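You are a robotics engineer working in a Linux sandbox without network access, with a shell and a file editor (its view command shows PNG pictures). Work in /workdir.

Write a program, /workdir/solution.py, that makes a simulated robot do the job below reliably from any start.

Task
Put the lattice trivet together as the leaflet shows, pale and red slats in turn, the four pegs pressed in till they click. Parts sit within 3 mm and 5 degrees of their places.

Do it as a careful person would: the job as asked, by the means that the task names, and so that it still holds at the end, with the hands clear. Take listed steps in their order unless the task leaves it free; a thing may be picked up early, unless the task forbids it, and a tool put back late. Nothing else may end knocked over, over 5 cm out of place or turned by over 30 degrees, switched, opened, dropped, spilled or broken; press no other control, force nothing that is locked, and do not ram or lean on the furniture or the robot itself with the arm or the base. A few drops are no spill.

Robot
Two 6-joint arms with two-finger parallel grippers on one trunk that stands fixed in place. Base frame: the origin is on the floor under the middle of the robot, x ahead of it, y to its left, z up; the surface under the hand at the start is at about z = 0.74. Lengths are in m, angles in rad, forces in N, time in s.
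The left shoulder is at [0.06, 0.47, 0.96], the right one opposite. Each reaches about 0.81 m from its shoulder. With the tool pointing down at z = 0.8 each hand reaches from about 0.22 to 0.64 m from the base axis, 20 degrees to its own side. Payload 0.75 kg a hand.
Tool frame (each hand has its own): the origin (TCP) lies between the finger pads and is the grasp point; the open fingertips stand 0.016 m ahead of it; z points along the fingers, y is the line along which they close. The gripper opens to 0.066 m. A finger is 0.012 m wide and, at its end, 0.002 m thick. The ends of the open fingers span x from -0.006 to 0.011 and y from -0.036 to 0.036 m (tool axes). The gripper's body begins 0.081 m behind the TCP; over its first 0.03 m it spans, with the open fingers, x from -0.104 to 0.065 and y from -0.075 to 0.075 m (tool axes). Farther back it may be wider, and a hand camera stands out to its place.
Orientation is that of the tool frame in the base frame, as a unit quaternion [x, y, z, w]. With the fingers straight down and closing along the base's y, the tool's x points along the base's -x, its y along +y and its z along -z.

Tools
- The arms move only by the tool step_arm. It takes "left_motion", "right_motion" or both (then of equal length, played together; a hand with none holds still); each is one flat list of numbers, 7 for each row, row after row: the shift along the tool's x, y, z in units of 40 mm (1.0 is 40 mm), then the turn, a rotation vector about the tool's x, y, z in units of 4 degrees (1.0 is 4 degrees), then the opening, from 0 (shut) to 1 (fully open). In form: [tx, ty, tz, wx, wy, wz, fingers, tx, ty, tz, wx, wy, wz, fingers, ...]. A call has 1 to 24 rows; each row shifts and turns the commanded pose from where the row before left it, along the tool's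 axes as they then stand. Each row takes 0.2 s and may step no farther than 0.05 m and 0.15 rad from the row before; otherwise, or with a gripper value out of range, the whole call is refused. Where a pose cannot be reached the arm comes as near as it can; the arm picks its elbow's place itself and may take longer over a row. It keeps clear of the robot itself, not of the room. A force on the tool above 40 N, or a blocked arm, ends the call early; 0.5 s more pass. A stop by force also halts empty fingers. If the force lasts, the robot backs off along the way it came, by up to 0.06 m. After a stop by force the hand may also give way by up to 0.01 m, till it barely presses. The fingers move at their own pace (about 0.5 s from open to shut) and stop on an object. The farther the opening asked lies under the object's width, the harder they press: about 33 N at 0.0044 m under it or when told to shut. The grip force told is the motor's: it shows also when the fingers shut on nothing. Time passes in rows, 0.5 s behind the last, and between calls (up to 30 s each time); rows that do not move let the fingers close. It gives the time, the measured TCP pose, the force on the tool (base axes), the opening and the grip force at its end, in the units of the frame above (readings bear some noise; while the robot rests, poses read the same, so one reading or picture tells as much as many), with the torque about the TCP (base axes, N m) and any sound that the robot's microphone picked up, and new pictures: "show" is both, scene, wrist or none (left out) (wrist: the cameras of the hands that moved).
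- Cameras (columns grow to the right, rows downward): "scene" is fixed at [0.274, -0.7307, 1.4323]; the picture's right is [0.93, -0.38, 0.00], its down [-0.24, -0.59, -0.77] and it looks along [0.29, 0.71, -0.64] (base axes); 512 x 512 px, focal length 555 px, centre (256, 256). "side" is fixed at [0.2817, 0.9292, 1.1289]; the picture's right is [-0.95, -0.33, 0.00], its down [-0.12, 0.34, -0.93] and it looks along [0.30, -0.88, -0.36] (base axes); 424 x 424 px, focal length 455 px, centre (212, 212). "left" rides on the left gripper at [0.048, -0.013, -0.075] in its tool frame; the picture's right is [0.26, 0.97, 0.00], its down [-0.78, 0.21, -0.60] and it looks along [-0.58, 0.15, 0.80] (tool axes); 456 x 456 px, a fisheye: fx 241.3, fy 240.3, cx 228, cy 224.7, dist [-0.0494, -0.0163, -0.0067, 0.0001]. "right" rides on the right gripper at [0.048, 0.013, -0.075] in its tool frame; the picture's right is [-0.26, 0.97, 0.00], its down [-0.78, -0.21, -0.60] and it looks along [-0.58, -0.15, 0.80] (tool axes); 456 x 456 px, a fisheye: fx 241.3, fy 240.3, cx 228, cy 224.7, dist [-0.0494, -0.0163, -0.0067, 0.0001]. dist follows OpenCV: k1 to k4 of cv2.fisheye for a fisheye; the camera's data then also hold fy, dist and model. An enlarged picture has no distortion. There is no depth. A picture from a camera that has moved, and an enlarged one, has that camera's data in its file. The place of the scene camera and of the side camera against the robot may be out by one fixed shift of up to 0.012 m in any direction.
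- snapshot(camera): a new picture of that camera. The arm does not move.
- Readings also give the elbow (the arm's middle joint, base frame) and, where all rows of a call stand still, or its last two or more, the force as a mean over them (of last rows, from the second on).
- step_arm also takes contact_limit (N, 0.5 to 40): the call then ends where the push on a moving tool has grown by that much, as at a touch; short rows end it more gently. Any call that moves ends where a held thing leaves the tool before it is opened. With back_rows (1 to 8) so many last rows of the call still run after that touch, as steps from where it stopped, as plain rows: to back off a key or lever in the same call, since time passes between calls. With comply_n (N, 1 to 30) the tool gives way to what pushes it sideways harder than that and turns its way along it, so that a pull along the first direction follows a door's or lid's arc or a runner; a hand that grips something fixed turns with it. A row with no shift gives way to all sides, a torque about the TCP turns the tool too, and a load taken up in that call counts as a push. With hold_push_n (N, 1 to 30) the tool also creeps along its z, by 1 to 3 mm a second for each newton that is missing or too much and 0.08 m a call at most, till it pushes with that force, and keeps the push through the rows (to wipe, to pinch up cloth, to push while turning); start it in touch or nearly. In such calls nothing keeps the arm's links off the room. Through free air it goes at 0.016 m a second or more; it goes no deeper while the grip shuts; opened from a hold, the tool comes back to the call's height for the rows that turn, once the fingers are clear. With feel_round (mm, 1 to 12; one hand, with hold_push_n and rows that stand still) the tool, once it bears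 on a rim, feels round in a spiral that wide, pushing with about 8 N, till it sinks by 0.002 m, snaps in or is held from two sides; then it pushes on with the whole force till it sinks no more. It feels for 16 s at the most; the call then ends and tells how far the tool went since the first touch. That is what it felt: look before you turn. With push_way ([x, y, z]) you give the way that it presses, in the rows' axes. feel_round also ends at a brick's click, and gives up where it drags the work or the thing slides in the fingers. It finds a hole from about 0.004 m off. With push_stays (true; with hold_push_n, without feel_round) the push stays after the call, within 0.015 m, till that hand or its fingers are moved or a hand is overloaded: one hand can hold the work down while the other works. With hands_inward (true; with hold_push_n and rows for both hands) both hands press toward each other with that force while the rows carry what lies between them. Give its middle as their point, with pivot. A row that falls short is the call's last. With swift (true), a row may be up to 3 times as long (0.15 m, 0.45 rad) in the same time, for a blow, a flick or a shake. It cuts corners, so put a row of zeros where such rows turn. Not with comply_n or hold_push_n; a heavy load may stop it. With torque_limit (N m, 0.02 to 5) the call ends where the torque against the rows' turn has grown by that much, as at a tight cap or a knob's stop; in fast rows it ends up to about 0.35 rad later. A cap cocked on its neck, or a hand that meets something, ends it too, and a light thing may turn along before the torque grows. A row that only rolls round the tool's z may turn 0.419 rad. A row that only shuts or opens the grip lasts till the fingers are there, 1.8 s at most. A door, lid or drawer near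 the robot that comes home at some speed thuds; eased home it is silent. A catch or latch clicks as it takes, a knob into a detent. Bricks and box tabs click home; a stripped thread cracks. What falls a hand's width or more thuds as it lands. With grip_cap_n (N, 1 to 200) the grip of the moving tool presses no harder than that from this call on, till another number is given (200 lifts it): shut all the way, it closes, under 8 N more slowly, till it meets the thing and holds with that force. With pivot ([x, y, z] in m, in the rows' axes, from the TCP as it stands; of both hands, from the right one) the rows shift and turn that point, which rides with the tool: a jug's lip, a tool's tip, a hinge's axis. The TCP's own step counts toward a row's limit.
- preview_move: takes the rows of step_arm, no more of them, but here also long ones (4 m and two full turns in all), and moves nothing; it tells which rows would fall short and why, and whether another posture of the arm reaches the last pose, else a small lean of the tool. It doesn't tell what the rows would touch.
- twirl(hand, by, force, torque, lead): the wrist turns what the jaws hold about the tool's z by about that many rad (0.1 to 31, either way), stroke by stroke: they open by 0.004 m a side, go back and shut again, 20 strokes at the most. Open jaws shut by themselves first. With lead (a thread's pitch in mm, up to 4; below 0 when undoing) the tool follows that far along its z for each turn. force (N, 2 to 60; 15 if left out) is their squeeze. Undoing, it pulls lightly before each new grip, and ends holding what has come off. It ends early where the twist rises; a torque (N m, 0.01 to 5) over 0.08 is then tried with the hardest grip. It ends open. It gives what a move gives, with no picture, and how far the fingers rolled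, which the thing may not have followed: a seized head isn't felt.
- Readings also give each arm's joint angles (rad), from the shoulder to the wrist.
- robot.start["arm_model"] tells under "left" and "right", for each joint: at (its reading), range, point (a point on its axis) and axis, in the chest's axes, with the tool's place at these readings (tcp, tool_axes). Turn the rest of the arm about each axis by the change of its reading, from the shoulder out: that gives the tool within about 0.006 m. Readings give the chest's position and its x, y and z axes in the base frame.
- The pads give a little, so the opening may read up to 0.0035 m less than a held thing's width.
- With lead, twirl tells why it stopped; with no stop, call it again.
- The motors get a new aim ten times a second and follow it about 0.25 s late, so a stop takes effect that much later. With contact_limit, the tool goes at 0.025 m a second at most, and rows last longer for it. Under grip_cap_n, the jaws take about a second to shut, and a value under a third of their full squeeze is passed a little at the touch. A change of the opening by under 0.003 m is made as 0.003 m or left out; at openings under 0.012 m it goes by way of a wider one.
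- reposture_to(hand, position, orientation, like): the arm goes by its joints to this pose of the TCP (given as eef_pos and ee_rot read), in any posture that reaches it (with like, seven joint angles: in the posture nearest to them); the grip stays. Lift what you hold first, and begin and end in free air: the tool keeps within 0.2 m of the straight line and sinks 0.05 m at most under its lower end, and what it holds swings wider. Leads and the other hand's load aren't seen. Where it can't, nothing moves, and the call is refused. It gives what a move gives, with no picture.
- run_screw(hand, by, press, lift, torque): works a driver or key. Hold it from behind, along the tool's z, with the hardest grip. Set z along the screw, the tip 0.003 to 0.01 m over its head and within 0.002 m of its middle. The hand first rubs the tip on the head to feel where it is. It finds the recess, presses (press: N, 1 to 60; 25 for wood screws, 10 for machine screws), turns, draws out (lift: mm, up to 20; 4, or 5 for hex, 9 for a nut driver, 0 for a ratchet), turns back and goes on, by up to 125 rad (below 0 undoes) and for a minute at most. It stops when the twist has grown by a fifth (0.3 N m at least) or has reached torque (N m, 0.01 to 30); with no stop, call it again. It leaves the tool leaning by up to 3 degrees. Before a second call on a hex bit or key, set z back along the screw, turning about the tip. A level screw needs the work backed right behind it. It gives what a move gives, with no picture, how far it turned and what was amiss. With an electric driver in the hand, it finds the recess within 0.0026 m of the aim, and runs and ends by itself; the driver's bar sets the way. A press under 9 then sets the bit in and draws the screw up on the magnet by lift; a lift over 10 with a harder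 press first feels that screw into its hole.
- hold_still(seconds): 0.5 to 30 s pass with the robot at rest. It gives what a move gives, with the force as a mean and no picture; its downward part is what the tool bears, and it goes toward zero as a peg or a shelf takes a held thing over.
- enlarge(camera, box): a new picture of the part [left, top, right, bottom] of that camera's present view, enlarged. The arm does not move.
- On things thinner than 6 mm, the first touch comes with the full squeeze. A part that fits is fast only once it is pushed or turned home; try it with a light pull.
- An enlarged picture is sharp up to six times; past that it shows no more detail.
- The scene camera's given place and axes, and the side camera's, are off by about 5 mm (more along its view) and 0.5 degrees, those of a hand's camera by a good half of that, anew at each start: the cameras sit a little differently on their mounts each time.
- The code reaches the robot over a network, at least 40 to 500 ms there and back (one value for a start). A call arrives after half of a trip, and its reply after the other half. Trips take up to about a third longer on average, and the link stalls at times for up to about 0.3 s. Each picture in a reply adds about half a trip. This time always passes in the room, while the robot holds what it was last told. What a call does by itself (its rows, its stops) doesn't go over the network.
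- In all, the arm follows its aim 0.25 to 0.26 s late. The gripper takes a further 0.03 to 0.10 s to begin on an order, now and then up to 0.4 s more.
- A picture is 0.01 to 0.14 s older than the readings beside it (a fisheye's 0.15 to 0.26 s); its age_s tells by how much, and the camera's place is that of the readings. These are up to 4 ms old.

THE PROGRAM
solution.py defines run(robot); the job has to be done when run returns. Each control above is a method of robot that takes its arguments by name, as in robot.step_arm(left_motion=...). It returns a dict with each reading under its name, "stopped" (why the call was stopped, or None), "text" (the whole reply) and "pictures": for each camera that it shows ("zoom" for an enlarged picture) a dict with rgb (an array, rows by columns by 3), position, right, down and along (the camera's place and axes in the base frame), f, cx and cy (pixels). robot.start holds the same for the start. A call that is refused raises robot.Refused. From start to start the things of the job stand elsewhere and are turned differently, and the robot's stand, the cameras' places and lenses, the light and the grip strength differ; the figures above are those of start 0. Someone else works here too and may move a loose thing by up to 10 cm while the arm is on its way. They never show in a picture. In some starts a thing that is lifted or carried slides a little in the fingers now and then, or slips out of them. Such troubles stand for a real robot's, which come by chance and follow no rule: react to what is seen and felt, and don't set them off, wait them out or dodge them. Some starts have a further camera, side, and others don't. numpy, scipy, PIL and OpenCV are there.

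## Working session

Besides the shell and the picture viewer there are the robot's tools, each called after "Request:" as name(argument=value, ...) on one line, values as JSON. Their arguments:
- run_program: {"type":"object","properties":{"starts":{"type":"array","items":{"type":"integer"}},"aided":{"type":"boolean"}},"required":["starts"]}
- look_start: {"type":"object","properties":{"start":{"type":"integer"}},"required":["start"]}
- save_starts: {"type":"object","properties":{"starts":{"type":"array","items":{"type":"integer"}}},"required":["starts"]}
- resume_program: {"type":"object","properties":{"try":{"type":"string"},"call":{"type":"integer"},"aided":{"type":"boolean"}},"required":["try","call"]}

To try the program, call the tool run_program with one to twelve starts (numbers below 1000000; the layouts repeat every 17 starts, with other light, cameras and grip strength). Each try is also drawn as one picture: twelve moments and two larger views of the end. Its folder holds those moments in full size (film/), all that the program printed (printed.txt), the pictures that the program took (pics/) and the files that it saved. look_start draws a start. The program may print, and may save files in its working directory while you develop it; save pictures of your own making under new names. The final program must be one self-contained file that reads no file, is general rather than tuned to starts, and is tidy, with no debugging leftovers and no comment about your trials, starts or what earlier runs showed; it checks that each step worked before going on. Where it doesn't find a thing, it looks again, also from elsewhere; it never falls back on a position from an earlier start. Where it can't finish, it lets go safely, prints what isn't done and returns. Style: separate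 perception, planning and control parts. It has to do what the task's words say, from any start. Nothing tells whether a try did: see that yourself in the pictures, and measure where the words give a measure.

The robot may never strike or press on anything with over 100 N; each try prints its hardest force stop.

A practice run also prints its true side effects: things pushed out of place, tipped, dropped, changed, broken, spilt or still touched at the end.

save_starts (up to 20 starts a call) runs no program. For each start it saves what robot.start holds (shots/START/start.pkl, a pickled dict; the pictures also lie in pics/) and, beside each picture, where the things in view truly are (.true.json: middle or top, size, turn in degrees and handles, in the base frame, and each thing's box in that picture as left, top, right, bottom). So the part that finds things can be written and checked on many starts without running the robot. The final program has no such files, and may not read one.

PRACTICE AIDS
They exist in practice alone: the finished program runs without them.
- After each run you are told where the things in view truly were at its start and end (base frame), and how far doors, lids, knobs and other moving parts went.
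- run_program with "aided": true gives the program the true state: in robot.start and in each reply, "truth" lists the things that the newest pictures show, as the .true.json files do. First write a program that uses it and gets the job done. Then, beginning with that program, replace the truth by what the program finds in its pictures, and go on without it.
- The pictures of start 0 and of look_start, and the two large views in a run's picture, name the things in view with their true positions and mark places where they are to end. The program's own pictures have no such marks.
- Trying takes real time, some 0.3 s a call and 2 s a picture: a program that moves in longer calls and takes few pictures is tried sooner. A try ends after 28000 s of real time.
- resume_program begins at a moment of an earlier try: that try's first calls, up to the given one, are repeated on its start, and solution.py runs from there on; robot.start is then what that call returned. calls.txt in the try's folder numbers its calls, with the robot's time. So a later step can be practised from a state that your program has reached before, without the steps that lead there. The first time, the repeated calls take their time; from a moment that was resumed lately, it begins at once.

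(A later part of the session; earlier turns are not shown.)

```bash
cd /workdir; cat src/p1_model.py
```

```text
# =============================================================================
# Models: the parts of the trivet
# =============================================================================

TABLE = 0.74
BOARD_THICKNESS = 0.010
FRAME_HEIGHT = 0.025
POCKET_DEPTH = 0.020
RUNNER_ROWS = np.array([-45, 0, 45]) * MM
SLAT_ROWS = np.array([-86, -43, 0, 43, 86]) * MM
HOLE_X, HOLE_Y = 0.130, 0.068
HOLE_RIM = 0.0057
NOTCH_WIDTH = 0.013
CHAMFER = 0.0015


def line_edge(start, end, face, other_face, convex=True):
    """Samples of an edge: point, tangent, its faces' normals, convexity, length."""
    start, end = np.asarray(start, float), np.asarray(end, float)
    length = norm(end - start)
    count = max(3, int(length / 0.005))
    points = start + np.outer((np.arange(count) + 0.8) / (count + 0.6), end - start)
    rest = np.r_[unit(end - start), face, other_face, convex, length / count]
    return np.c_[points, np.tile(rest, (count, 1))]


def round_edge(centre, radius, face, outward=1, count=16):
    """Samples of a cylinder's rim, or with outward 0 of a hole's."""
    spokes = turn(np.outer(np.arange(count) * 2 * np.pi / count, Z)) @ X
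    return np.c_[centre + radius * spokes, np.cross(Z, spokes), np.tile(face, (count, 1)),
                 outward * spokes, np.ones(count), np.full(count, radius * 2 * np.pi / count)]


def prism_edges(outline, axis, depth, pocket=False):
    """Edges of a prism that reaches from its anticlockwise outline against axis."""
    ahead = np.roll(outline, -1, 0)
    normals = unit(np.cross(ahead - outline, axis)) * (-1 if pocket else 1)
    drop, edges = -depth * axis, []
    for i, (a, b) in enumerate(zip(outline, ahead)):
        if norm(b - a) > 2 * CHAMFER:
            edges.append(line_edge(a, b, axis, normals[i]))
            edges.append(line_edge(a + drop, b + drop, axis if pocket else -axis, normals[i], not pocket))
        edges.append(line_edge(a, a + drop, normals[i - 1], normals[i], normals[i - 1] @ (b - a) < 0))
    return edges


def rectangle(half_x, half_y, z):
    return np.array([[-half_x, -half_y, z], [half_x, -half_y, z], [half_x, half_y, z], [-half_x, half_y, z]])


class Shape:
    """A part's solid as boxes and its edges as samples, z up as in the finished trivet."""

    def __init__(self, name, material, boxes, edges=(np.zeros((0, 14)),)):
        self.name, self.material = name, material
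        self.boxes = np.sort(np.array(boxes, float), axis=1)
        self.bounds = np.array([self.boxes[:, 0].min(0), self.boxes[:, 1].max(0)])
        self.size = self.bounds[1] - self.bounds[0]
        self.edges = np.vstack(edges)
        self.symmetries = spin(Z, np.array([0, np.pi]))

    def points(self):
        return np.vstack([box_points(box, 0.013) for box in self.boxes])

    def edges_from(self, eye):
        """The edge samples for an eye at this place in the shape's frame."""
        return self.edges

    def covers(self, eye, points):
        """Whether the rays from eye through points meet the shape's material."""
        return np.isfinite(first_hit(eye, points, self.boxes))


class NotchedBar(Shape):
    """A runner (notches up, way 1) or a slat (notches down, way -1)."""

    def __init__(self, name, material, length, height, rows, depth, way):
        half, top, side, c = length / 2, height / 2, 0.006, CHAMFER
        ends = np.r_[half, np.add.outer(rows[::-1], [NOTCH_WIDTH / 2, -NOTCH_WIDTH / 2]).ravel(), -half]
        profile = [(-half, -top), (half, -top)]
        boxes = [[[-half, -side, -top * way], [half, side, (top - depth) * way]]]
        for a, b in ends.reshape(-1, 2):
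            profile += [(a, top - depth)] * bool(a < half)
            profile += [(a, top - c), (a - c, top), (b + c, top), (b, top - c)]
            profile += [(b, top - depth)] * bool(b > -half)
            boxes.append([[a, -side, -top * way], [b, side, top * way]])
        outline = np.array([(x, -side * way, z * way) for x, z in profile])
        super().__init__(name, material, boxes, prism_edges(outline, -Y * way, 2 * side))
        self.teeth, self.tooth_width = ends.reshape(-1, 2).mean(1), ends[2] - ends[3]
        self.way, self.notch_floor = way, top - depth


class EndBar(Shape):
    def __init__(self):
        edges = prism_edges(rectangle(0.085, 0.014, 0.006), Z, 0.012)
        for x, way in itertools.product((-HOLE_Y, HOLE_Y), (-1, 1)):
            edges.append(round_edge([x, 0, 0.006 * way], HOLE_RIM, Z * way, 0))
        super().__init__("end bar", "dark", [[[-0.085, -0.014, -0.006], [0.085, 0.014, 0.006]]], edges)
        self.symmetries = np.vstack([self.symmetries, self.symmetries @ spin(X, np.pi)])
        self.teeth = np.linspace(-0.072, 0.072, 7)


class Peg(Shape):
    """A peg with its origin in the middle of its head and its shaft along -z; both ends are rounded."""

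    HEAD, SHAFT, ROUNDING = 0.011, 0.026, 0.002

    def __init__(self):
        self.cylinders = [(0.009, -self.HEAD / 2, self.HEAD / 2), (0.004, -self.HEAD / 2 - self.SHAFT, -self.HEAD / 2)]
        boxes = [[[-r, -r, low], [r, r, high]] for r, low, high in self.cylinders]
        super().__init__("peg", "brass", boxes, [round_edge(-self.HEAD / 2 * Z, 0.009, -Z, count=32)])
        self.boxes = self.boxes * [0.7, 0.7, 1]
        self.points = np.vstack([round_edge(z * Z, radius, Z, count=12)[:, :3]
                                 for radius, low, high in self.cylinders for z in np.linspace(low, high, 3)])
        self.symmetries = spin(Z, np.arange(24) * 15 * DEG)

    def edges_from(self, eye):
        edges, towards = [self.edges], unit(eye * [1, 1, 0])
        for (radius, low, high), end in zip(self.cylinders, (1, -1)):
            for side in np.outer((-radius, radius), np.cross(Z, towards)):
                ends = side + np.outer(np.linspace(low + 1.2 * MM, high - 1.2 * MM, 3 - end), Z)
                edges += [line_edge(a, b, towards, -towards) for a, b in zip(ends, ends[1:])]
            rim = round_edge(((high if end > 0 else low) - end * self.ROUNDING) * Z, radius - self.ROUNDING, Z,
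                             count=24 + 8 * end)
            sights = unit(eye - rim[:, :3])
            normals = unit(np.cross(rim[:, 3:6], sights))
            normals *= np.sign(normals @ (end * Z) + (normals * rim[:, 9:12]).sum(1))[:, None]
            outline = (normals @ (end * Z) > -0.1) & ((normals * rim[:, 9:12]).sum(1) > -0.1)
            edges.append(np.c_[rim[:, :3] + self.ROUNDING * normals, rim[:, 3:6], sights, -sights, rim[:, 12:]][outline])
        return np.vstack(edges)

    def covers(self, eye, points):
        ray, hit = points - eye, np.zeros(len(points), bool)
        nearest = -(ray[:, :2] @ eye[:2]) / np.maximum((ray[:, :2] ** 2).sum(1), 1e-12)
        for radius, low, high in self.cylinders:
            ends = (np.array([[low], [high]]) - eye[2]) / np.where(ray[:, 2] == 0, 1e-9, ray[:, 2])
            share = np.clip(nearest, ends.min(0), ends.max(0))
            hit |= norm(eye[:2] + share[:, None] * ray[:, :2]) < radius
        return hit


def tip_of(peg):
    """Where the tip of a peg at this pose is."""
    return peg[:3, 3] - (Peg.HEAD / 2 + Peg.SHAFT) * peg[:3, 2]


class Frame(Shape):
    """The frame with its origin in the middle of its top; its material is the grey floor."""

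    OUTER, INNER, SLOT_END, SLOT_HALF = (0.145, 0.085), (0.115, 0.075), 0.1367, 0.0066

    def __init__(self):
        (ox, oy), (ix, iy), end, low = self.OUTER, self.INNER, self.SLOT_END, -FRAME_HEIGHT
        steps = np.r_[-iy, np.add.outer(RUNNER_ROWS, [-self.SLOT_HALF, self.SLOT_HALF]).ravel(), iy]
        side = [(end if i % 2 else ix, y, 0) for i in range(7) for y in steps[i:i + 2]]
        pocket = np.vstack([side, np.multiply(side, [-1, -1, 0])])
        edges = prism_edges(rectangle(ox, oy, 0), Z, FRAME_HEIGHT) + prism_edges(pocket, Z, POCKET_DEPTH, True)
        edges = [edge[edge[:, 2] > low + MM] for edge in edges]
        boxes = [[[-ox, -oy, low], [ox, oy, -POCKET_DEPTH]]]
        for way in (-1, 1):
            boxes += [[[-ox, way * iy, low], [ox, way * oy, 0]], [[way * end, -oy, low], [way * ox, oy, 0]]]
            boxes += [[[way * ix, a, low], [way * ox, b, 0]] for a, b in steps.reshape(-1, 2)]
            edges += [round_edge([way * HOLE_X, y, 0], 0.0044, Z, 0) for y in (-HOLE_Y, HOLE_Y)]
        super().__init__("frame", "grey", boxes, edges)

    def covers(self, eye, points):
        floor = first_hit(eye, points, self.boxes[:1])
        return floor < first_hit(eye, points, self.boxes[1:] + np.array([[-1e-5], [1e-5]]))


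FRAME = Frame()
RUNNER = NotchedBar("runner", "dark", 0.272, 0.020, SLAT_ROWS, 0.010, 1)
PALE_SLAT = NotchedBar("pale slat", "pale", 0.146, 0.026, RUNNER_ROWS, 0.007, -1)
RED_SLAT = NotchedBar("red slat", "red", 0.146, 0.026, RUNNER_ROWS, 0.007, -1)
END_BAR = EndBar()
PEG = Peg()
PEG_LYING = 79 * DEG

# The leaflet's steps in order: a shape and its place in the frame's frame.
STEPS = (
    [(RUNNER, flat_pose(0, y, -0.010, 0)) for y in RUNNER_ROWS]
    + [(PALE_SLAT, flat_pose(x, 0, -0.004, np.pi / 2)) for x in SLAT_ROWS[::2]]
    + [(RED_SLAT, flat_pose(x, 0, -0.004, np.pi / 2)) for x in SLAT_ROWS[1::2]]
    + [(END_BAR, flat_pose(x, 0, 0.006, np.pi / 2)) for x in (-HOLE_X, HOLE_X)]
    + [(PEG, flat_pose(x, y, 0.0175, 0)) for x in (-HOLE_X, HOLE_X) for y in (-HOLE_Y, HOLE_Y)]
)
GROUPS = [[0, 1, 2], [3, 4, 5], [6, 7], [8, 9], [10, 11, 12, 13]]
BAR_OF = {10: 8, 11: 8, 12: 9, 13: 9}
KINDS = (RUNNER, RED_SLAT, END_BAR, PALE_SLAT, PEG)


@functools.lru_cache(None)
def assembly(steps):
    """The frame with the parts of these steps in their places, as one shape."""
    members = [(FRAME, pose())] + [STEPS[step] for step in steps]
    edges = [np.c_[apply(place, shape.edges[:, :3]),
                   (shape.edges[:, 3:12].reshape(-1, 3) @ place[:3, :3].T).reshape(-1, 9), shape.edges[:, 12:]]
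             for shape, place in members]
    return Shape("trivet", "grey", np.vstack([apply(place, shape.boxes) for shape, place in members]), edges)


class Thing:
    """A shape at a pose, and how well the pictures bear that out."""

    evidence = match = seen = 0.0
    inspected = False

    def __init__(self, shape, where, score=1.0):
        self.shape, self.pose, self.score = shape, where, score

    @property
    def position(self):
        return self.pose[:3, 3]

    @property
    def points(self):
        return apply(self.pose, self.shape.points)

    @property
    def extent(self):
        """Opposite corners of the level box around it."""
        corners = apply(self.pose, np.stack(combinations(*self.shape.bounds.T), 1))
        return np.array([corners.min(0), corners.max(0)])


def distance_from(thing, spot):
    return box_distance(apply(inverse(thing.pose), spot[None]), thing.shape.bounds)[0]


def block(name, x, y, z, holes=()):
    """A plain box with its origin in the middle of its foot, and holes along its top."""
    edges = prism_edges(rectangle(x / 2, y / 2, z), Z, z) + [round_edge([at, 0, z], 0.0046, Z, 0) for at in holes]
    return Shape(name, "wood", [[[-x / 2, -y / 2, 0], [x / 2, y / 2, z]]], edges)


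def ground(points, things):
    """The height of what lies under points: the table, or one of these level things."""
    heights = np.full(points.shape[:-1], TABLE)
    for thing in things:
        near = ((points[..., :2] > thing.extent[0, :2]) & (points[..., :2] < thing.extent[1, :2])).all(-1)
        local = apply(inverse(thing.pose), points[near])[:, None, :2]
        low, high = np.moveaxis(thing.shape.boxes, 1, 0)
        over = ((local > low[:, :2]) & (local < high[:, :2])).all(-1)
        heights[near] = np.maximum(heights[near], (over * (thing.position[2] + high[:, 2])).max(1))
    return heights


def clearance(points, things, margins=0.0, enough=0.02, floor=TABLE):
    """How far each set of points stays from the table and the things, up to enough."""
    flat = points.reshape(-1, 3)
    gaps = flat[:, 2] - floor
    extents = [thing.extent + np.array([[-1], [1]]) * (enough + np.max(margins)) for thing in things]
    low = np.flatnonzero(flat[:, 2] < max((extent[1, 2] for extent in extents), default=0))
    x, y, z = np.ascontiguousarray(flat[low].T)
    for thing, ((x0, y0, _), (x1, y1, z1)) in zip(things, extents):
        near = low[(z < z1) & (x > x0) & (x < x1) & (y > y0) & (y < y1)]
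        local = apply(inverse(thing.pose), flat[near])
        for box in thing.shape.boxes if len(near) else ():
            gaps[near] = np.minimum(gaps[near], box_distance(local, box))
    return np.minimum((gaps.reshape(points.shape[:-1]) - margins).min(-1), enough)


TRUNK = Thing(block("robot's trunk", 0.06, 1.1, 0.093), shift([0.148, 0, TABLE]))


class Scene:
    """What is known of the table; the fitted parts are kept by step, in the frame's frame."""

    def __init__(self):
        self.table = self.frame = None
        self.loose, self.fitted = [], {}
        self.fixtures = [Thing(block("unexplored", 0.3, 0.7, 0.28), shift([0.84, 0, TABLE]))]

    def parts(self):
        return self.loose + [self.placed(step) for step in self.fitted]

    def placed(self, step):
        """A fitted part in the base frame."""
        return Thing(STEPS[step][0], self.frame.pose @ self.fitted[step].pose)

    @property
    def trivet(self):
        """The frame and the fitted parts, as one thing."""
        return Thing(assembly(tuple(sorted(self.fitted))), self.frame.pose)

    def hole_for(self, step):
        """The middle of the upper rim of the end bar's hole that a peg's step goes through."""
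        holes = apply(self.fitted[BAR_OF[step]].pose, np.outer([-HOLE_Y, HOLE_Y], X))
        hole = min(holes, key=lambda hole: norm(hole - STEPS[step][1][:3, 3]))
        return apply(self.frame.pose, np.array([[*hole[:2], END_BAR.size[2]]]))[0]

    def peg_in(self, bar):
        """A peg that is in the end bar of this step, or None."""
        return next((self.placed(step) for step in self.fitted if BAR_OF.get(step) == bar), None)

    def missing(self, shape):
        """How many parts of a shape are neither fitted nor known to lie somewhere."""
        return sum(wanted is shape for wanted, _ in STEPS) - sum(part.shape is shape for part in self.parts())

    def things(self, without=None, fitted=True):
        things = [TRUNK] + self.fixtures + [self.frame] * bool(self.frame) + (self.parts() if fitted else self.loose)
        return [thing for thing in things if thing is not without]


# =============================================================================
# Models: the arms
# =============================================================================

UPPER_ARM = np.array([0.05955, 0, 0.3])
FOREARM = 0.3
HAND = 0.1997
JOINT_LOW = np.array([-1.6, -1.6, 0.15, -2.2, 0.12, -2.85])
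JOINT_HIGH = np.array([1.6, 1.18, 2.9, 2.2, 2.1, 2.85])
FULL_OPENING = 0.066
FINGERTIP = np.array([0.0025, 0, 0.016])
FINGERTIP_HALF_WIDTH = 0.005

# Cross sections of a finger: z, least and greatest x, inner and outer y from its pad.
FINGER = np.array([[16, -2.4, 7.4, 0, 2.6], [-20, -16, 14, 3, 18.5], [-32, -22, 16, 4.5, 22],
                   [-40, -26, 25, 5, 24], [-48, -28, 27, 5.5, 25], [-75, -21, 20, 6.5, 25]]) * MM


def finger_corners(gap, heights):
    """Corners of both fingers' cross sections, by finger, height and corner."""
    z, low, high, inner, outer = [np.interp(-heights, -FINGER[:, 0], column) for column in FINGER.T]
    corners = np.array([[x, gap / 2 + y, z] for x in (low, high) for y in (inner, outer)]).transpose(2, 0, 1)
    return np.array([corners, corners * [1, -1, 1]])


class Hand(Shape):
    """The gripper at a gap, in the tool frame, with the room that its points should keep."""

    BODY = np.array([[[-22, -75, -100], [22, 75, -70]], [[-35, -30, -200], [35, 30, -90]],
                     [[38, -24, -86], [61, 24, -66]], [[-108, -23, -136], [-66, 23, -95]]]) * MM

    def __init__(self, gap):
        corners = finger_corners(gap, np.array([16, 12, 8, 3, -3, -11, -20, -32, -42, -55, -70]) * MM)
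        slices = np.concatenate([corners[:, :-1], corners[:, 1:]], 2).reshape(-1, 8, 3)
        super().__init__("hand", "dark", np.vstack([np.stack([slices.min(1), slices.max(1)], 1), self.BODY]))
        middles = (corners[:, :, :2] + corners[:, :, 2:]) / 2
        self.points = np.vstack([corners.reshape(-1, 3), middles.reshape(-1, 3)]
                                + [box_points(box, 0.03) for box in self.BODY])
        self.margins = 0.04 * norm(self.points * [1, 0.5, 1] - FINGERTIP)


FOREARM_BULK = Shape("forearm", "dark", [[[-0.035, -0.035, -0.03], [0.035, 0.035, FOREARM + 0.03]]])


class Fingertips(Shape):
    """The outlines of both fingertips at a gap, about the place of the camera that sees them."""

    RIDGES = np.array([[[7.4, 2.6, 16], [12.4, 14.1, -10]], [[7.4, -0.3, 16], [-2.3, -0.3, 16]],
                       [[-2.3, -0.3, 16], [-11.5, 2.1, -10]]]) * MM

    def __init__(self, gap, camera):
        ridges = [(ridge + Y * gap / 2) * [1, way, 1] - camera for way in (1, -1) for ridge in self.RIDGES]
        edges = [line_edge(*np.linspace(a, b, 3)[i:i + 2], X, -X) for a, b in ridges for i in (0, 1)]
        super().__init__("fingertips", "dark", [[[0, 0, -1], [MM, MM, -0.9]]], edges)
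        self.corners = [np.vstack(ridges[:3]), np.vstack(ridges[3:])]

    def covers(self, eye, points):
        def flat(places):
            return np.float32((places - eye)[:, :2] / (places - eye)[:, 2:])
        hulls = [cv2.convexHull(flat(corners)) for corners in self.corners]
        return np.array([any(cv2.pointPolygonTest(hull, spot.tolist(), False) > 0 for hull in hulls)
                         for spot in flat(points)])


class Kinematics:
    """Joint readings and tool poses of one arm, with corrections of its joints, base and hand."""

    def __init__(self, side, corrections=np.zeros(18)):
        self.sign = -1 if side == "left" else 1
        self.shoulder = np.array([0.06, -0.47 * self.sign, 0.96])
        self.offsets = corrections[:6]
        self.base = shift(self.shoulder) @ nudge(corrections[6:12])
        self.hand = shift(HAND * Z) @ nudge(corrections[12:])

    def links(self, joints):
        """Poses of the elbow, the wrist and the tool."""
        q = np.moveaxis(joints + self.offsets, -1, 0)
        elbow = self.base @ spin(Z, self.sign * q[0]) @ spin(Y, q[1]) @ shift(UPPER_ARM)
        wrist = elbow @ spin(Y, q[2]) @ shift(FOREARM * Z)
        return elbow, wrist, wrist @ spin(Z, self.sign * q[3]) @ spin(Y, q[4]) @ spin(Z, self.sign * q[5]) @ self.hand

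    def tool(self, joints):
        return self.links(joints)[2]

    def joints(self, tool):
        wrist = inverse(self.base) @ tool @ inverse(self.hand)
        x, y, z = np.moveaxis(wrist[..., :3, 3], -1, 0)
        upper, skew = norm(UPPER_ARM), np.arctan2(UPPER_ARM[0], UPPER_ARM[2])
        bend = np.arccos(np.clip((x * x + y * y + z * z - upper ** 2 - FOREARM ** 2) / (2 * upper * FOREARM), -1, 1))
        waist = np.arctan2(y, x)
        shoulder = (np.arctan2(np.hypot(x, y), z) - skew
                    - np.arctan2(FOREARM * np.sin(bend), upper + FOREARM * np.cos(bend)))
        rest = inverse(spin(Z, waist) @ spin(Y, shoulder + bend + skew)) @ wrist
        return np.stack([self.sign * waist, shoulder, bend + skew,
                         self.sign * np.arctan2(rest[..., 1, 2], rest[..., 0, 2]),
                         np.arccos(np.clip(rest[..., 2, 2], -1, 1)),
                         self.sign * np.arctan2(rest[..., 2, 1], -rest[..., 2, 0])], -1) - self.offsets

    def stretch(self, tool):
        """Distance from the shoulder to the wrist."""
        return norm((tool @ inverse(self.hand))[..., :3, 3] - self.base[:3, 3])

    def reaches(self, tool, limit):
        """Whether tool poses lie within this stretch and the joints' ranges."""
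        near = self.stretch(tool) < limit
        joints = self.joints(tool[near])
        near[near] = ((joints > JOINT_LOW) & (joints < JOINT_HIGH)).all(-1)
        return near

    def shoulder_load(self, joints):
        """Torque of the arm's weight at the shoulder."""
        elbow, wrist, tool = [norm(link[..., :2, 3] - self.shoulder[:2]) for link in self.links(joints)]
        return 8.8 * elbow + 7.0 * wrist + 3.8 * tool
```

```bash
cd /workdir; for s in 17 20 22 24 25 27 28 29 30 31 32 33; do echo "== $s"; grep -E "handover|offer|gap|PICK|closely| load" runs/044_start$s/notes.txt | grep -A4 -E "handover" | grep -E "handover|offer|gap|closely" | cut -c1-130; done 2>/dev/null | head -150
```

```text
== 17
#359  handover inf None
#381  gap 0.025
#383  handover 3.603 0.012
#389 [n080] offer 0.434 0.221 0.716 [  5.9   4.2  12.6  -0.9 -11.3  -0.5]
#393  gap 0.011
#585  handover 5.633 0.008
#590 [n132] closely 0.812 0.463 [-0.2  0.9 -0.  -0.   0.   0.1]
#593 [n133] offer 0.712 0.771 0.566 [ -0.8 -15.4   0.   -0.2   0.7   0.1]
#597  gap 0.007
#603  handover 2.684 0.018
#607 [n137] closely 0.877 0.567 [-0.5  0.   0.6  0.  -0.   0. ]
#610 [n138] offer 0.767 0.801 0.591 [ 2.2 -2.8  0.  -0.8 -0.1  1.2]
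#614  gap 0.016
#770  handover 2.998 0.018
#774 [n171] closely 0.878 0.440 [-0.1  0.8 -0.1  0.   0.  -0. ]
#777 [n172] offer 0.758 0.705 0.658 [ 3.6  6.9 -1.  -0.2 -0.7 -0.8]
#781  gap 0.016
#890  handover inf None
== 20
#427  handover 2.664 0.012
#433 [n094] offer 0.829 0.765 0.720 [-5.9  2.5  7.2 -2.2 -1.1  1.4]
#437  gap 0.011
#547  handover 2.963 0.018
#551 [n126] closely 0.841 0.599 [ 0.2 -7.1 -0.   0.2 -0.1 -0.4]
#554 [n127] offer 0.659 0.785 0.368 [ 0.2 -0.6  0.1 -1.7 -0.3 -0.7]
#558  gap 0.017
#617  handover 2.987 0.018
#622 [n142] closely 0.783 0.594 [ 0.2 -2.2 -2.5  0.1 -0.1 -0.1]
#625 [n143] offer 0.551 0.830 0.350 [ 0.7  0.1 -0.1 -1.  -0.9 -1.1]
#629  gap 0.016
== 22
#758  handover 3.017 0.018
#763 [n162] closely 0.904 0.539 [  0.3  26.2 -18.8  -0.4   0.1   0.9]
#766 [n163] offer 0.823 0.892 0.329 [-1.4 -1.4 -0.1 -0.7 -0.6 -2.8]
#770  gap 0.016
#910  handover 5.914 0.008
#914 [n202] closely 0.859 0.448 [-0.3 -2.2 -0.5 -0.1  0.   0.2]
#917 [n203] offer 0.791 0.884 0.594 [-2.9  8.6 -0.1 -0.4 -0.2  1.4]
#921  gap 0.007
#927  handover 2.982 0.018
#931 [n207] closely 0.919 0.542 [-1.   0.6  0.   0.  -0.   0.1]
#934 [n208] offer 0.762 0.727 0.547 [ 1.6 -3.   0.1  1.4 -0.3  0.3]
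#938  gap 0.016
== 24
#511  handover 4.163 0.012
#517 [n104] offer 0.832 0.713 0.645 [ 18.4 -14.4  -0.7  -0.3  -0.8  -0.1]
#521  gap 0.011
#589  handover 5.642 0.012
#596 [n124] offer 0.465 0.540 0.841 [16.  -3.3  1.  -0.4  1.1 -0.7]
#600  gap 0.011
#605  handover 2.962 0.028
#611 [n127] offer 0.672 0.666 0.858 [ -0.9  -0.2 -12.5  -2.   -0.8  -1.4]
#615  gap 0.027
#620  handover 5.532 0.012
#626 [n130] offer 0.316 0.377 0.770 [21.8 26.2  0.1 -1.  -4.6  1. ]
#630  gap 0.011
#659  handover 2.918 0.028
#665 [n137] offer 0.901 0.731 0.860 [ -1.  -15.4  -6.6  -2.4  -1.7   1.3]
#669  gap 0.027
#709  handover 5.633 0.008
#714 [n150] closely 0.783 0.436 [ -8.4  42.9 -14.5  -0.7  -0.1  -0.3]
#717 [n151] offer 0.823 0.864 0.522 [-3.7  1.2 -0.   0.1  0.7  0.2]
#721  gap 0.006
#727  handover 2.709 0.018
#731 [n155] closely 0.893 0.568 [-1.1 -0.5  2.1  0.  -0.  -0. ]
#734 [n156] offer 0.835 0.890 0.575 [-2.5 -1.   0.2 -1.   1.  -0.2]
#738  gap 0.016
#863  handover 3.082 0.018
#868 [n186] closely 0.792 0.497 [ 0.9 -4.4  1.5  0.   0.   0. ]
#871 [n187] offer 0.768 0.876 0.340 [-0.8  2.4  0.1  0.5  0.5 -0.2]
#875  gap 0.016
== 25
#544  handover 5.546 0.012
#550 [n120] offer 0.327 0.394 0.654 [ 2.  17.9 -0.9  1.5 -1.9  2.3]
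#554  gap 0.011
#559  handover 2.897 0.028
#565 [n123] offer 0.117 0.220 0.832 [ -0.6   5.1 -12.9  -1.6   5.   -0.8]
#569  gap 0.027
#782  handover 2.967 0.018
#787 [n171] closely 0.904 0.396 [-0.1 63.5 -6.9 -1.3  0.3  0.8]
#790 [n172] offer 0.804 0.798 0.469 [ 2.6  0.1 -0.1  0.2  0.6 -0.4]
#794  gap 0.016
== 27
== 28
#545  handover 2.674 0.012
#551 [n117] offer 0.209 0.699 0.796 [-16.1  -5.7  -0.5  -1.2   0.4   0.2]
#555  gap 0.011
#874  handover 3.055 0.018
#878 [n195] closely 0.889 0.576 [ -0.3 -31.8   0.7  -0.1  -0.1   0.1]
#882 [n196] offer 0.649 0.637 0.282 [ 0.6 -1.9  0.3 -1.   0.8 -3.6]
#886  gap 0.016
#960  handover 5.757 0.008
#964 [n215] closely 0.876 0.517 [ 0.   0.1  0.3 -0.   0.1  0. ]
#967 [n216] offer 0.695 0.716 0.651 [ 2.3 11.2  0.2 -0.4 -1.7  1.2]
#971  gap 0.007
#977  handover 2.923 0.018
#981 [n220] closely 0.860 0.497 [ 1.   0.2 -0.4  0.   0.1 -0. ]
#984 [n221] offer 0.848 0.893 0.517 [-4.1 -0.1 -0.3 -0.9 -0.4 -0.5]
#988  gap 0.016
== 29
#662  handover 3.152 0.018
#667 [n150] closely 0.787 0.462 [ 0.2 -1.3  1.  -0.1 -0.   0.4]
#670 [n151] offer 0.500 0.794 0.263 [ 0.5  2.2 -0.4  0.4  0.3 -2.2]
#674  gap 0.019
#708  handover 3.014 0.018
#713 [n162] closely 0.892 0.562 [-0.1 -0.9 -1.1 -0.1 -0.   0.1]
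#716 [n163] offer 0.755 0.872 0.381 [ 0.3 -0.1  0.  -0.6 -1.1 -1.9]
#720  gap 0.016
== 30
#499  handover 5.783 0.012
#506 [n109] offer 0.662 0.731 0.714 [-18.8  -3.    2.4  -1.6   1.4   0.5]
#510  gap 0.011
#515  handover 3.322 0.028
#522 [n112] offer 0.369 0.576 0.754 [  4.4 -12.6 -14.7   2.8  -1.4  -0.5]
#526  gap 0.027
#683  handover 2.964 0.018
#688 [n151] closely 0.422 0.576 [ -0.2 804.4  -2.4   0.   -0.4  12.2]
#692 [n152] offer 0.235 0.446 0.356 [ 8.8 11.1 -0.1  9.6 -4.  -1.1]
== 31
#369  handover 2.728 0.012
#375 [n075] offer 0.879 0.876 0.799 [ 69.5   4.8 -15.    0.3   2.5  -1.6]
#379  gap 0.012
#492  handover 3.722 0.028
#498 [n108] offer 0.582 0.742 0.712 [ 3.3 -8.2 -2.8 -4.5 -0.7  1.4]
#502  gap 0.027
#536  handover 5.836 0.012
#543 [n118] offer 0.349 0.090 0.750 [ 28.  -15.    8.5   0.1   2.   -0.3]
#547  gap 0.011
#552  handover 3.240 0.028
#558 [n121] offer 0.176 0.449 0.901 [ 2.3 -7.2  5.2 -4.2 -6.  -1.2]
#562  gap 0.028
#1083  handover 3.651 0.018
#1088 [n216] closely 0.417 0.453 [ -1.9 -64.7  -8.3   0.2   0.1   0.9]
#1091 [n217] offer 0.891 0.827 0.597 [-3.5 -2.2  0.5 -1.  -1.6 -0.1]
#1095  gap 0.016
#1161  handover 6.486 0.008
#1166 [n234] closely 0.889 0.548 [ 0.1  0.2 -0.1 -0.   0.  -0. ]
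#1169 [n235] offer 0.521 0.729 0.707 [ 1.3 -2.8  0.2  0.7 -1.  -1.3]
#1173  gap 0.007
#1180  handover 3.678 0.018
#1184 [n239] closely 0.911 0.490 [ 0.3 -6.7 -5.1 -0.2  0.1  0.3]
#1187 [n240] offer 0.748 0.834 0.575 [-2.7  0.9 -0.   0.6 -0.7  0.8]
#1191  gap 0.016
== 32
#414  handover 6.418 0.026
#420 [n080] offer 0.705 0.449 0.847 [-19.2  -0.5   1.5   6.5   4.6  -2.8]
#424  gap 0.025
#429  handover 3.774 0.012
#436 [n083] offer 0.890 0.871 0.453 [38.9 -9.  -9.7  0.4 -1.7 -1.1]
```

```bash
cd /workdir; grep -n "BOARD\b" src/*.py | cut -c1-170; cat dev/t66.py; cat dev/ed.py
```

```text
src/p2x_find.py:5:BOARD = block("board", 0.33, 0.24, BOARD_THICKNESS)
src/p2x_find.py:83:    for x, y, yaw in find_outline(cue, holds, [[(0, *BOARD.size[:2] / 2)]], 0.008, yaws, 0.02, 2, 0.2):
src/p2x_find.py:84:        guess = Thing(BOARD, flat_pose(x, y, TABLE, yaw))
src/p2x_find.py:86:        start = Thing(BOARD, best_pose(views, guess, guess.pose @ slips)[1])
src/p2x_find.py:284:    homes = [thing for thing in scene.fixtures if thing.shape is (HOLDER if part.shape is PEG else BOARD)]
src/p2x_find.py:318:    boards = np.float32(ground(points, [thing for thing in supports if thing.shape is BOARD]))
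src/p4_plan.py:358:    sunk = ground(part.points, [thing for thing in things if thing.shape is BOARD]) - part.points[:, 2]
src/p4_plan.py:378:            costs[able] += 2 * (clearance(swept, [thing for thing in things if thing.shape is not BOARD], floor=0) < 0.002)
src/p4_plan.py:441:    room = room_at(room_map(scene.table, [thing for thing in scene.things() if thing.shape is not BOARD]), as_complex(under))
from lib import *
VERBOSE[0]=False
job=load_cp('044_start24/cp_965.pkl'); sc=job.scene; arm=job.arms[0]
p=[p for p in sc.loose if p.position[0]>.7][0]; p.pose=noted('044_start24',205)[1][0].pose
print(p.position*1000,p.pose[:3,2],'radial',unit(p.position-arm.kinematics.shoulder))
things=sc.things(without=p); g=grasps_of(PEG)
for skew in np.array([-70,-56,-42,-28,28,42,56,70])*DEG:
    sq=p.pose@PEG.symmetries[:,None]@g.poses
    pads=shift((sq@shift(FINGERTIP-0.005*Z))[...,:3,3]); tools=pads@spin(Z,skew)@inverse(pads)@sq
    out=[]
    for w in (0.008,0.018,0.037):
        c=grasp_costs(arm,tools,np.full(len(g.widths),0.05),things,PICK_PLAY,TIGHT_COST); c[:,np.abs(g.widths-w)>1e-3]=np.inf
        i=np.unravel_index(np.argmin(c+g.costs+4*tools[...,2,1]**2),c.shape); T=tools[i]
        out.append(f'{c[i]:.1f} lean {np.arccos(-T[2,2])/DEG:.0f} st {arm.kinematics.stretch(T):.3f} tilt {T[2,1]:.2f} gc {g.costs[i[1]]:.1f}' if np.isfinite(c[i]) else '-')
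    print(round(skew/DEG),out)
def sub(p,*pairs):
    p='/workdir/'+p; s=open(p).read()
    for a,b in pairs:
        if isinstance(a,tuple):
            i=s.index(a[0]); j=s.index(a[1],i) if a[1] else len(s); s=s[:i]+b+s[j:]
        else:
            assert a in s,a; s=s.replace(a,b)
    open(p,'w').write(s)
```

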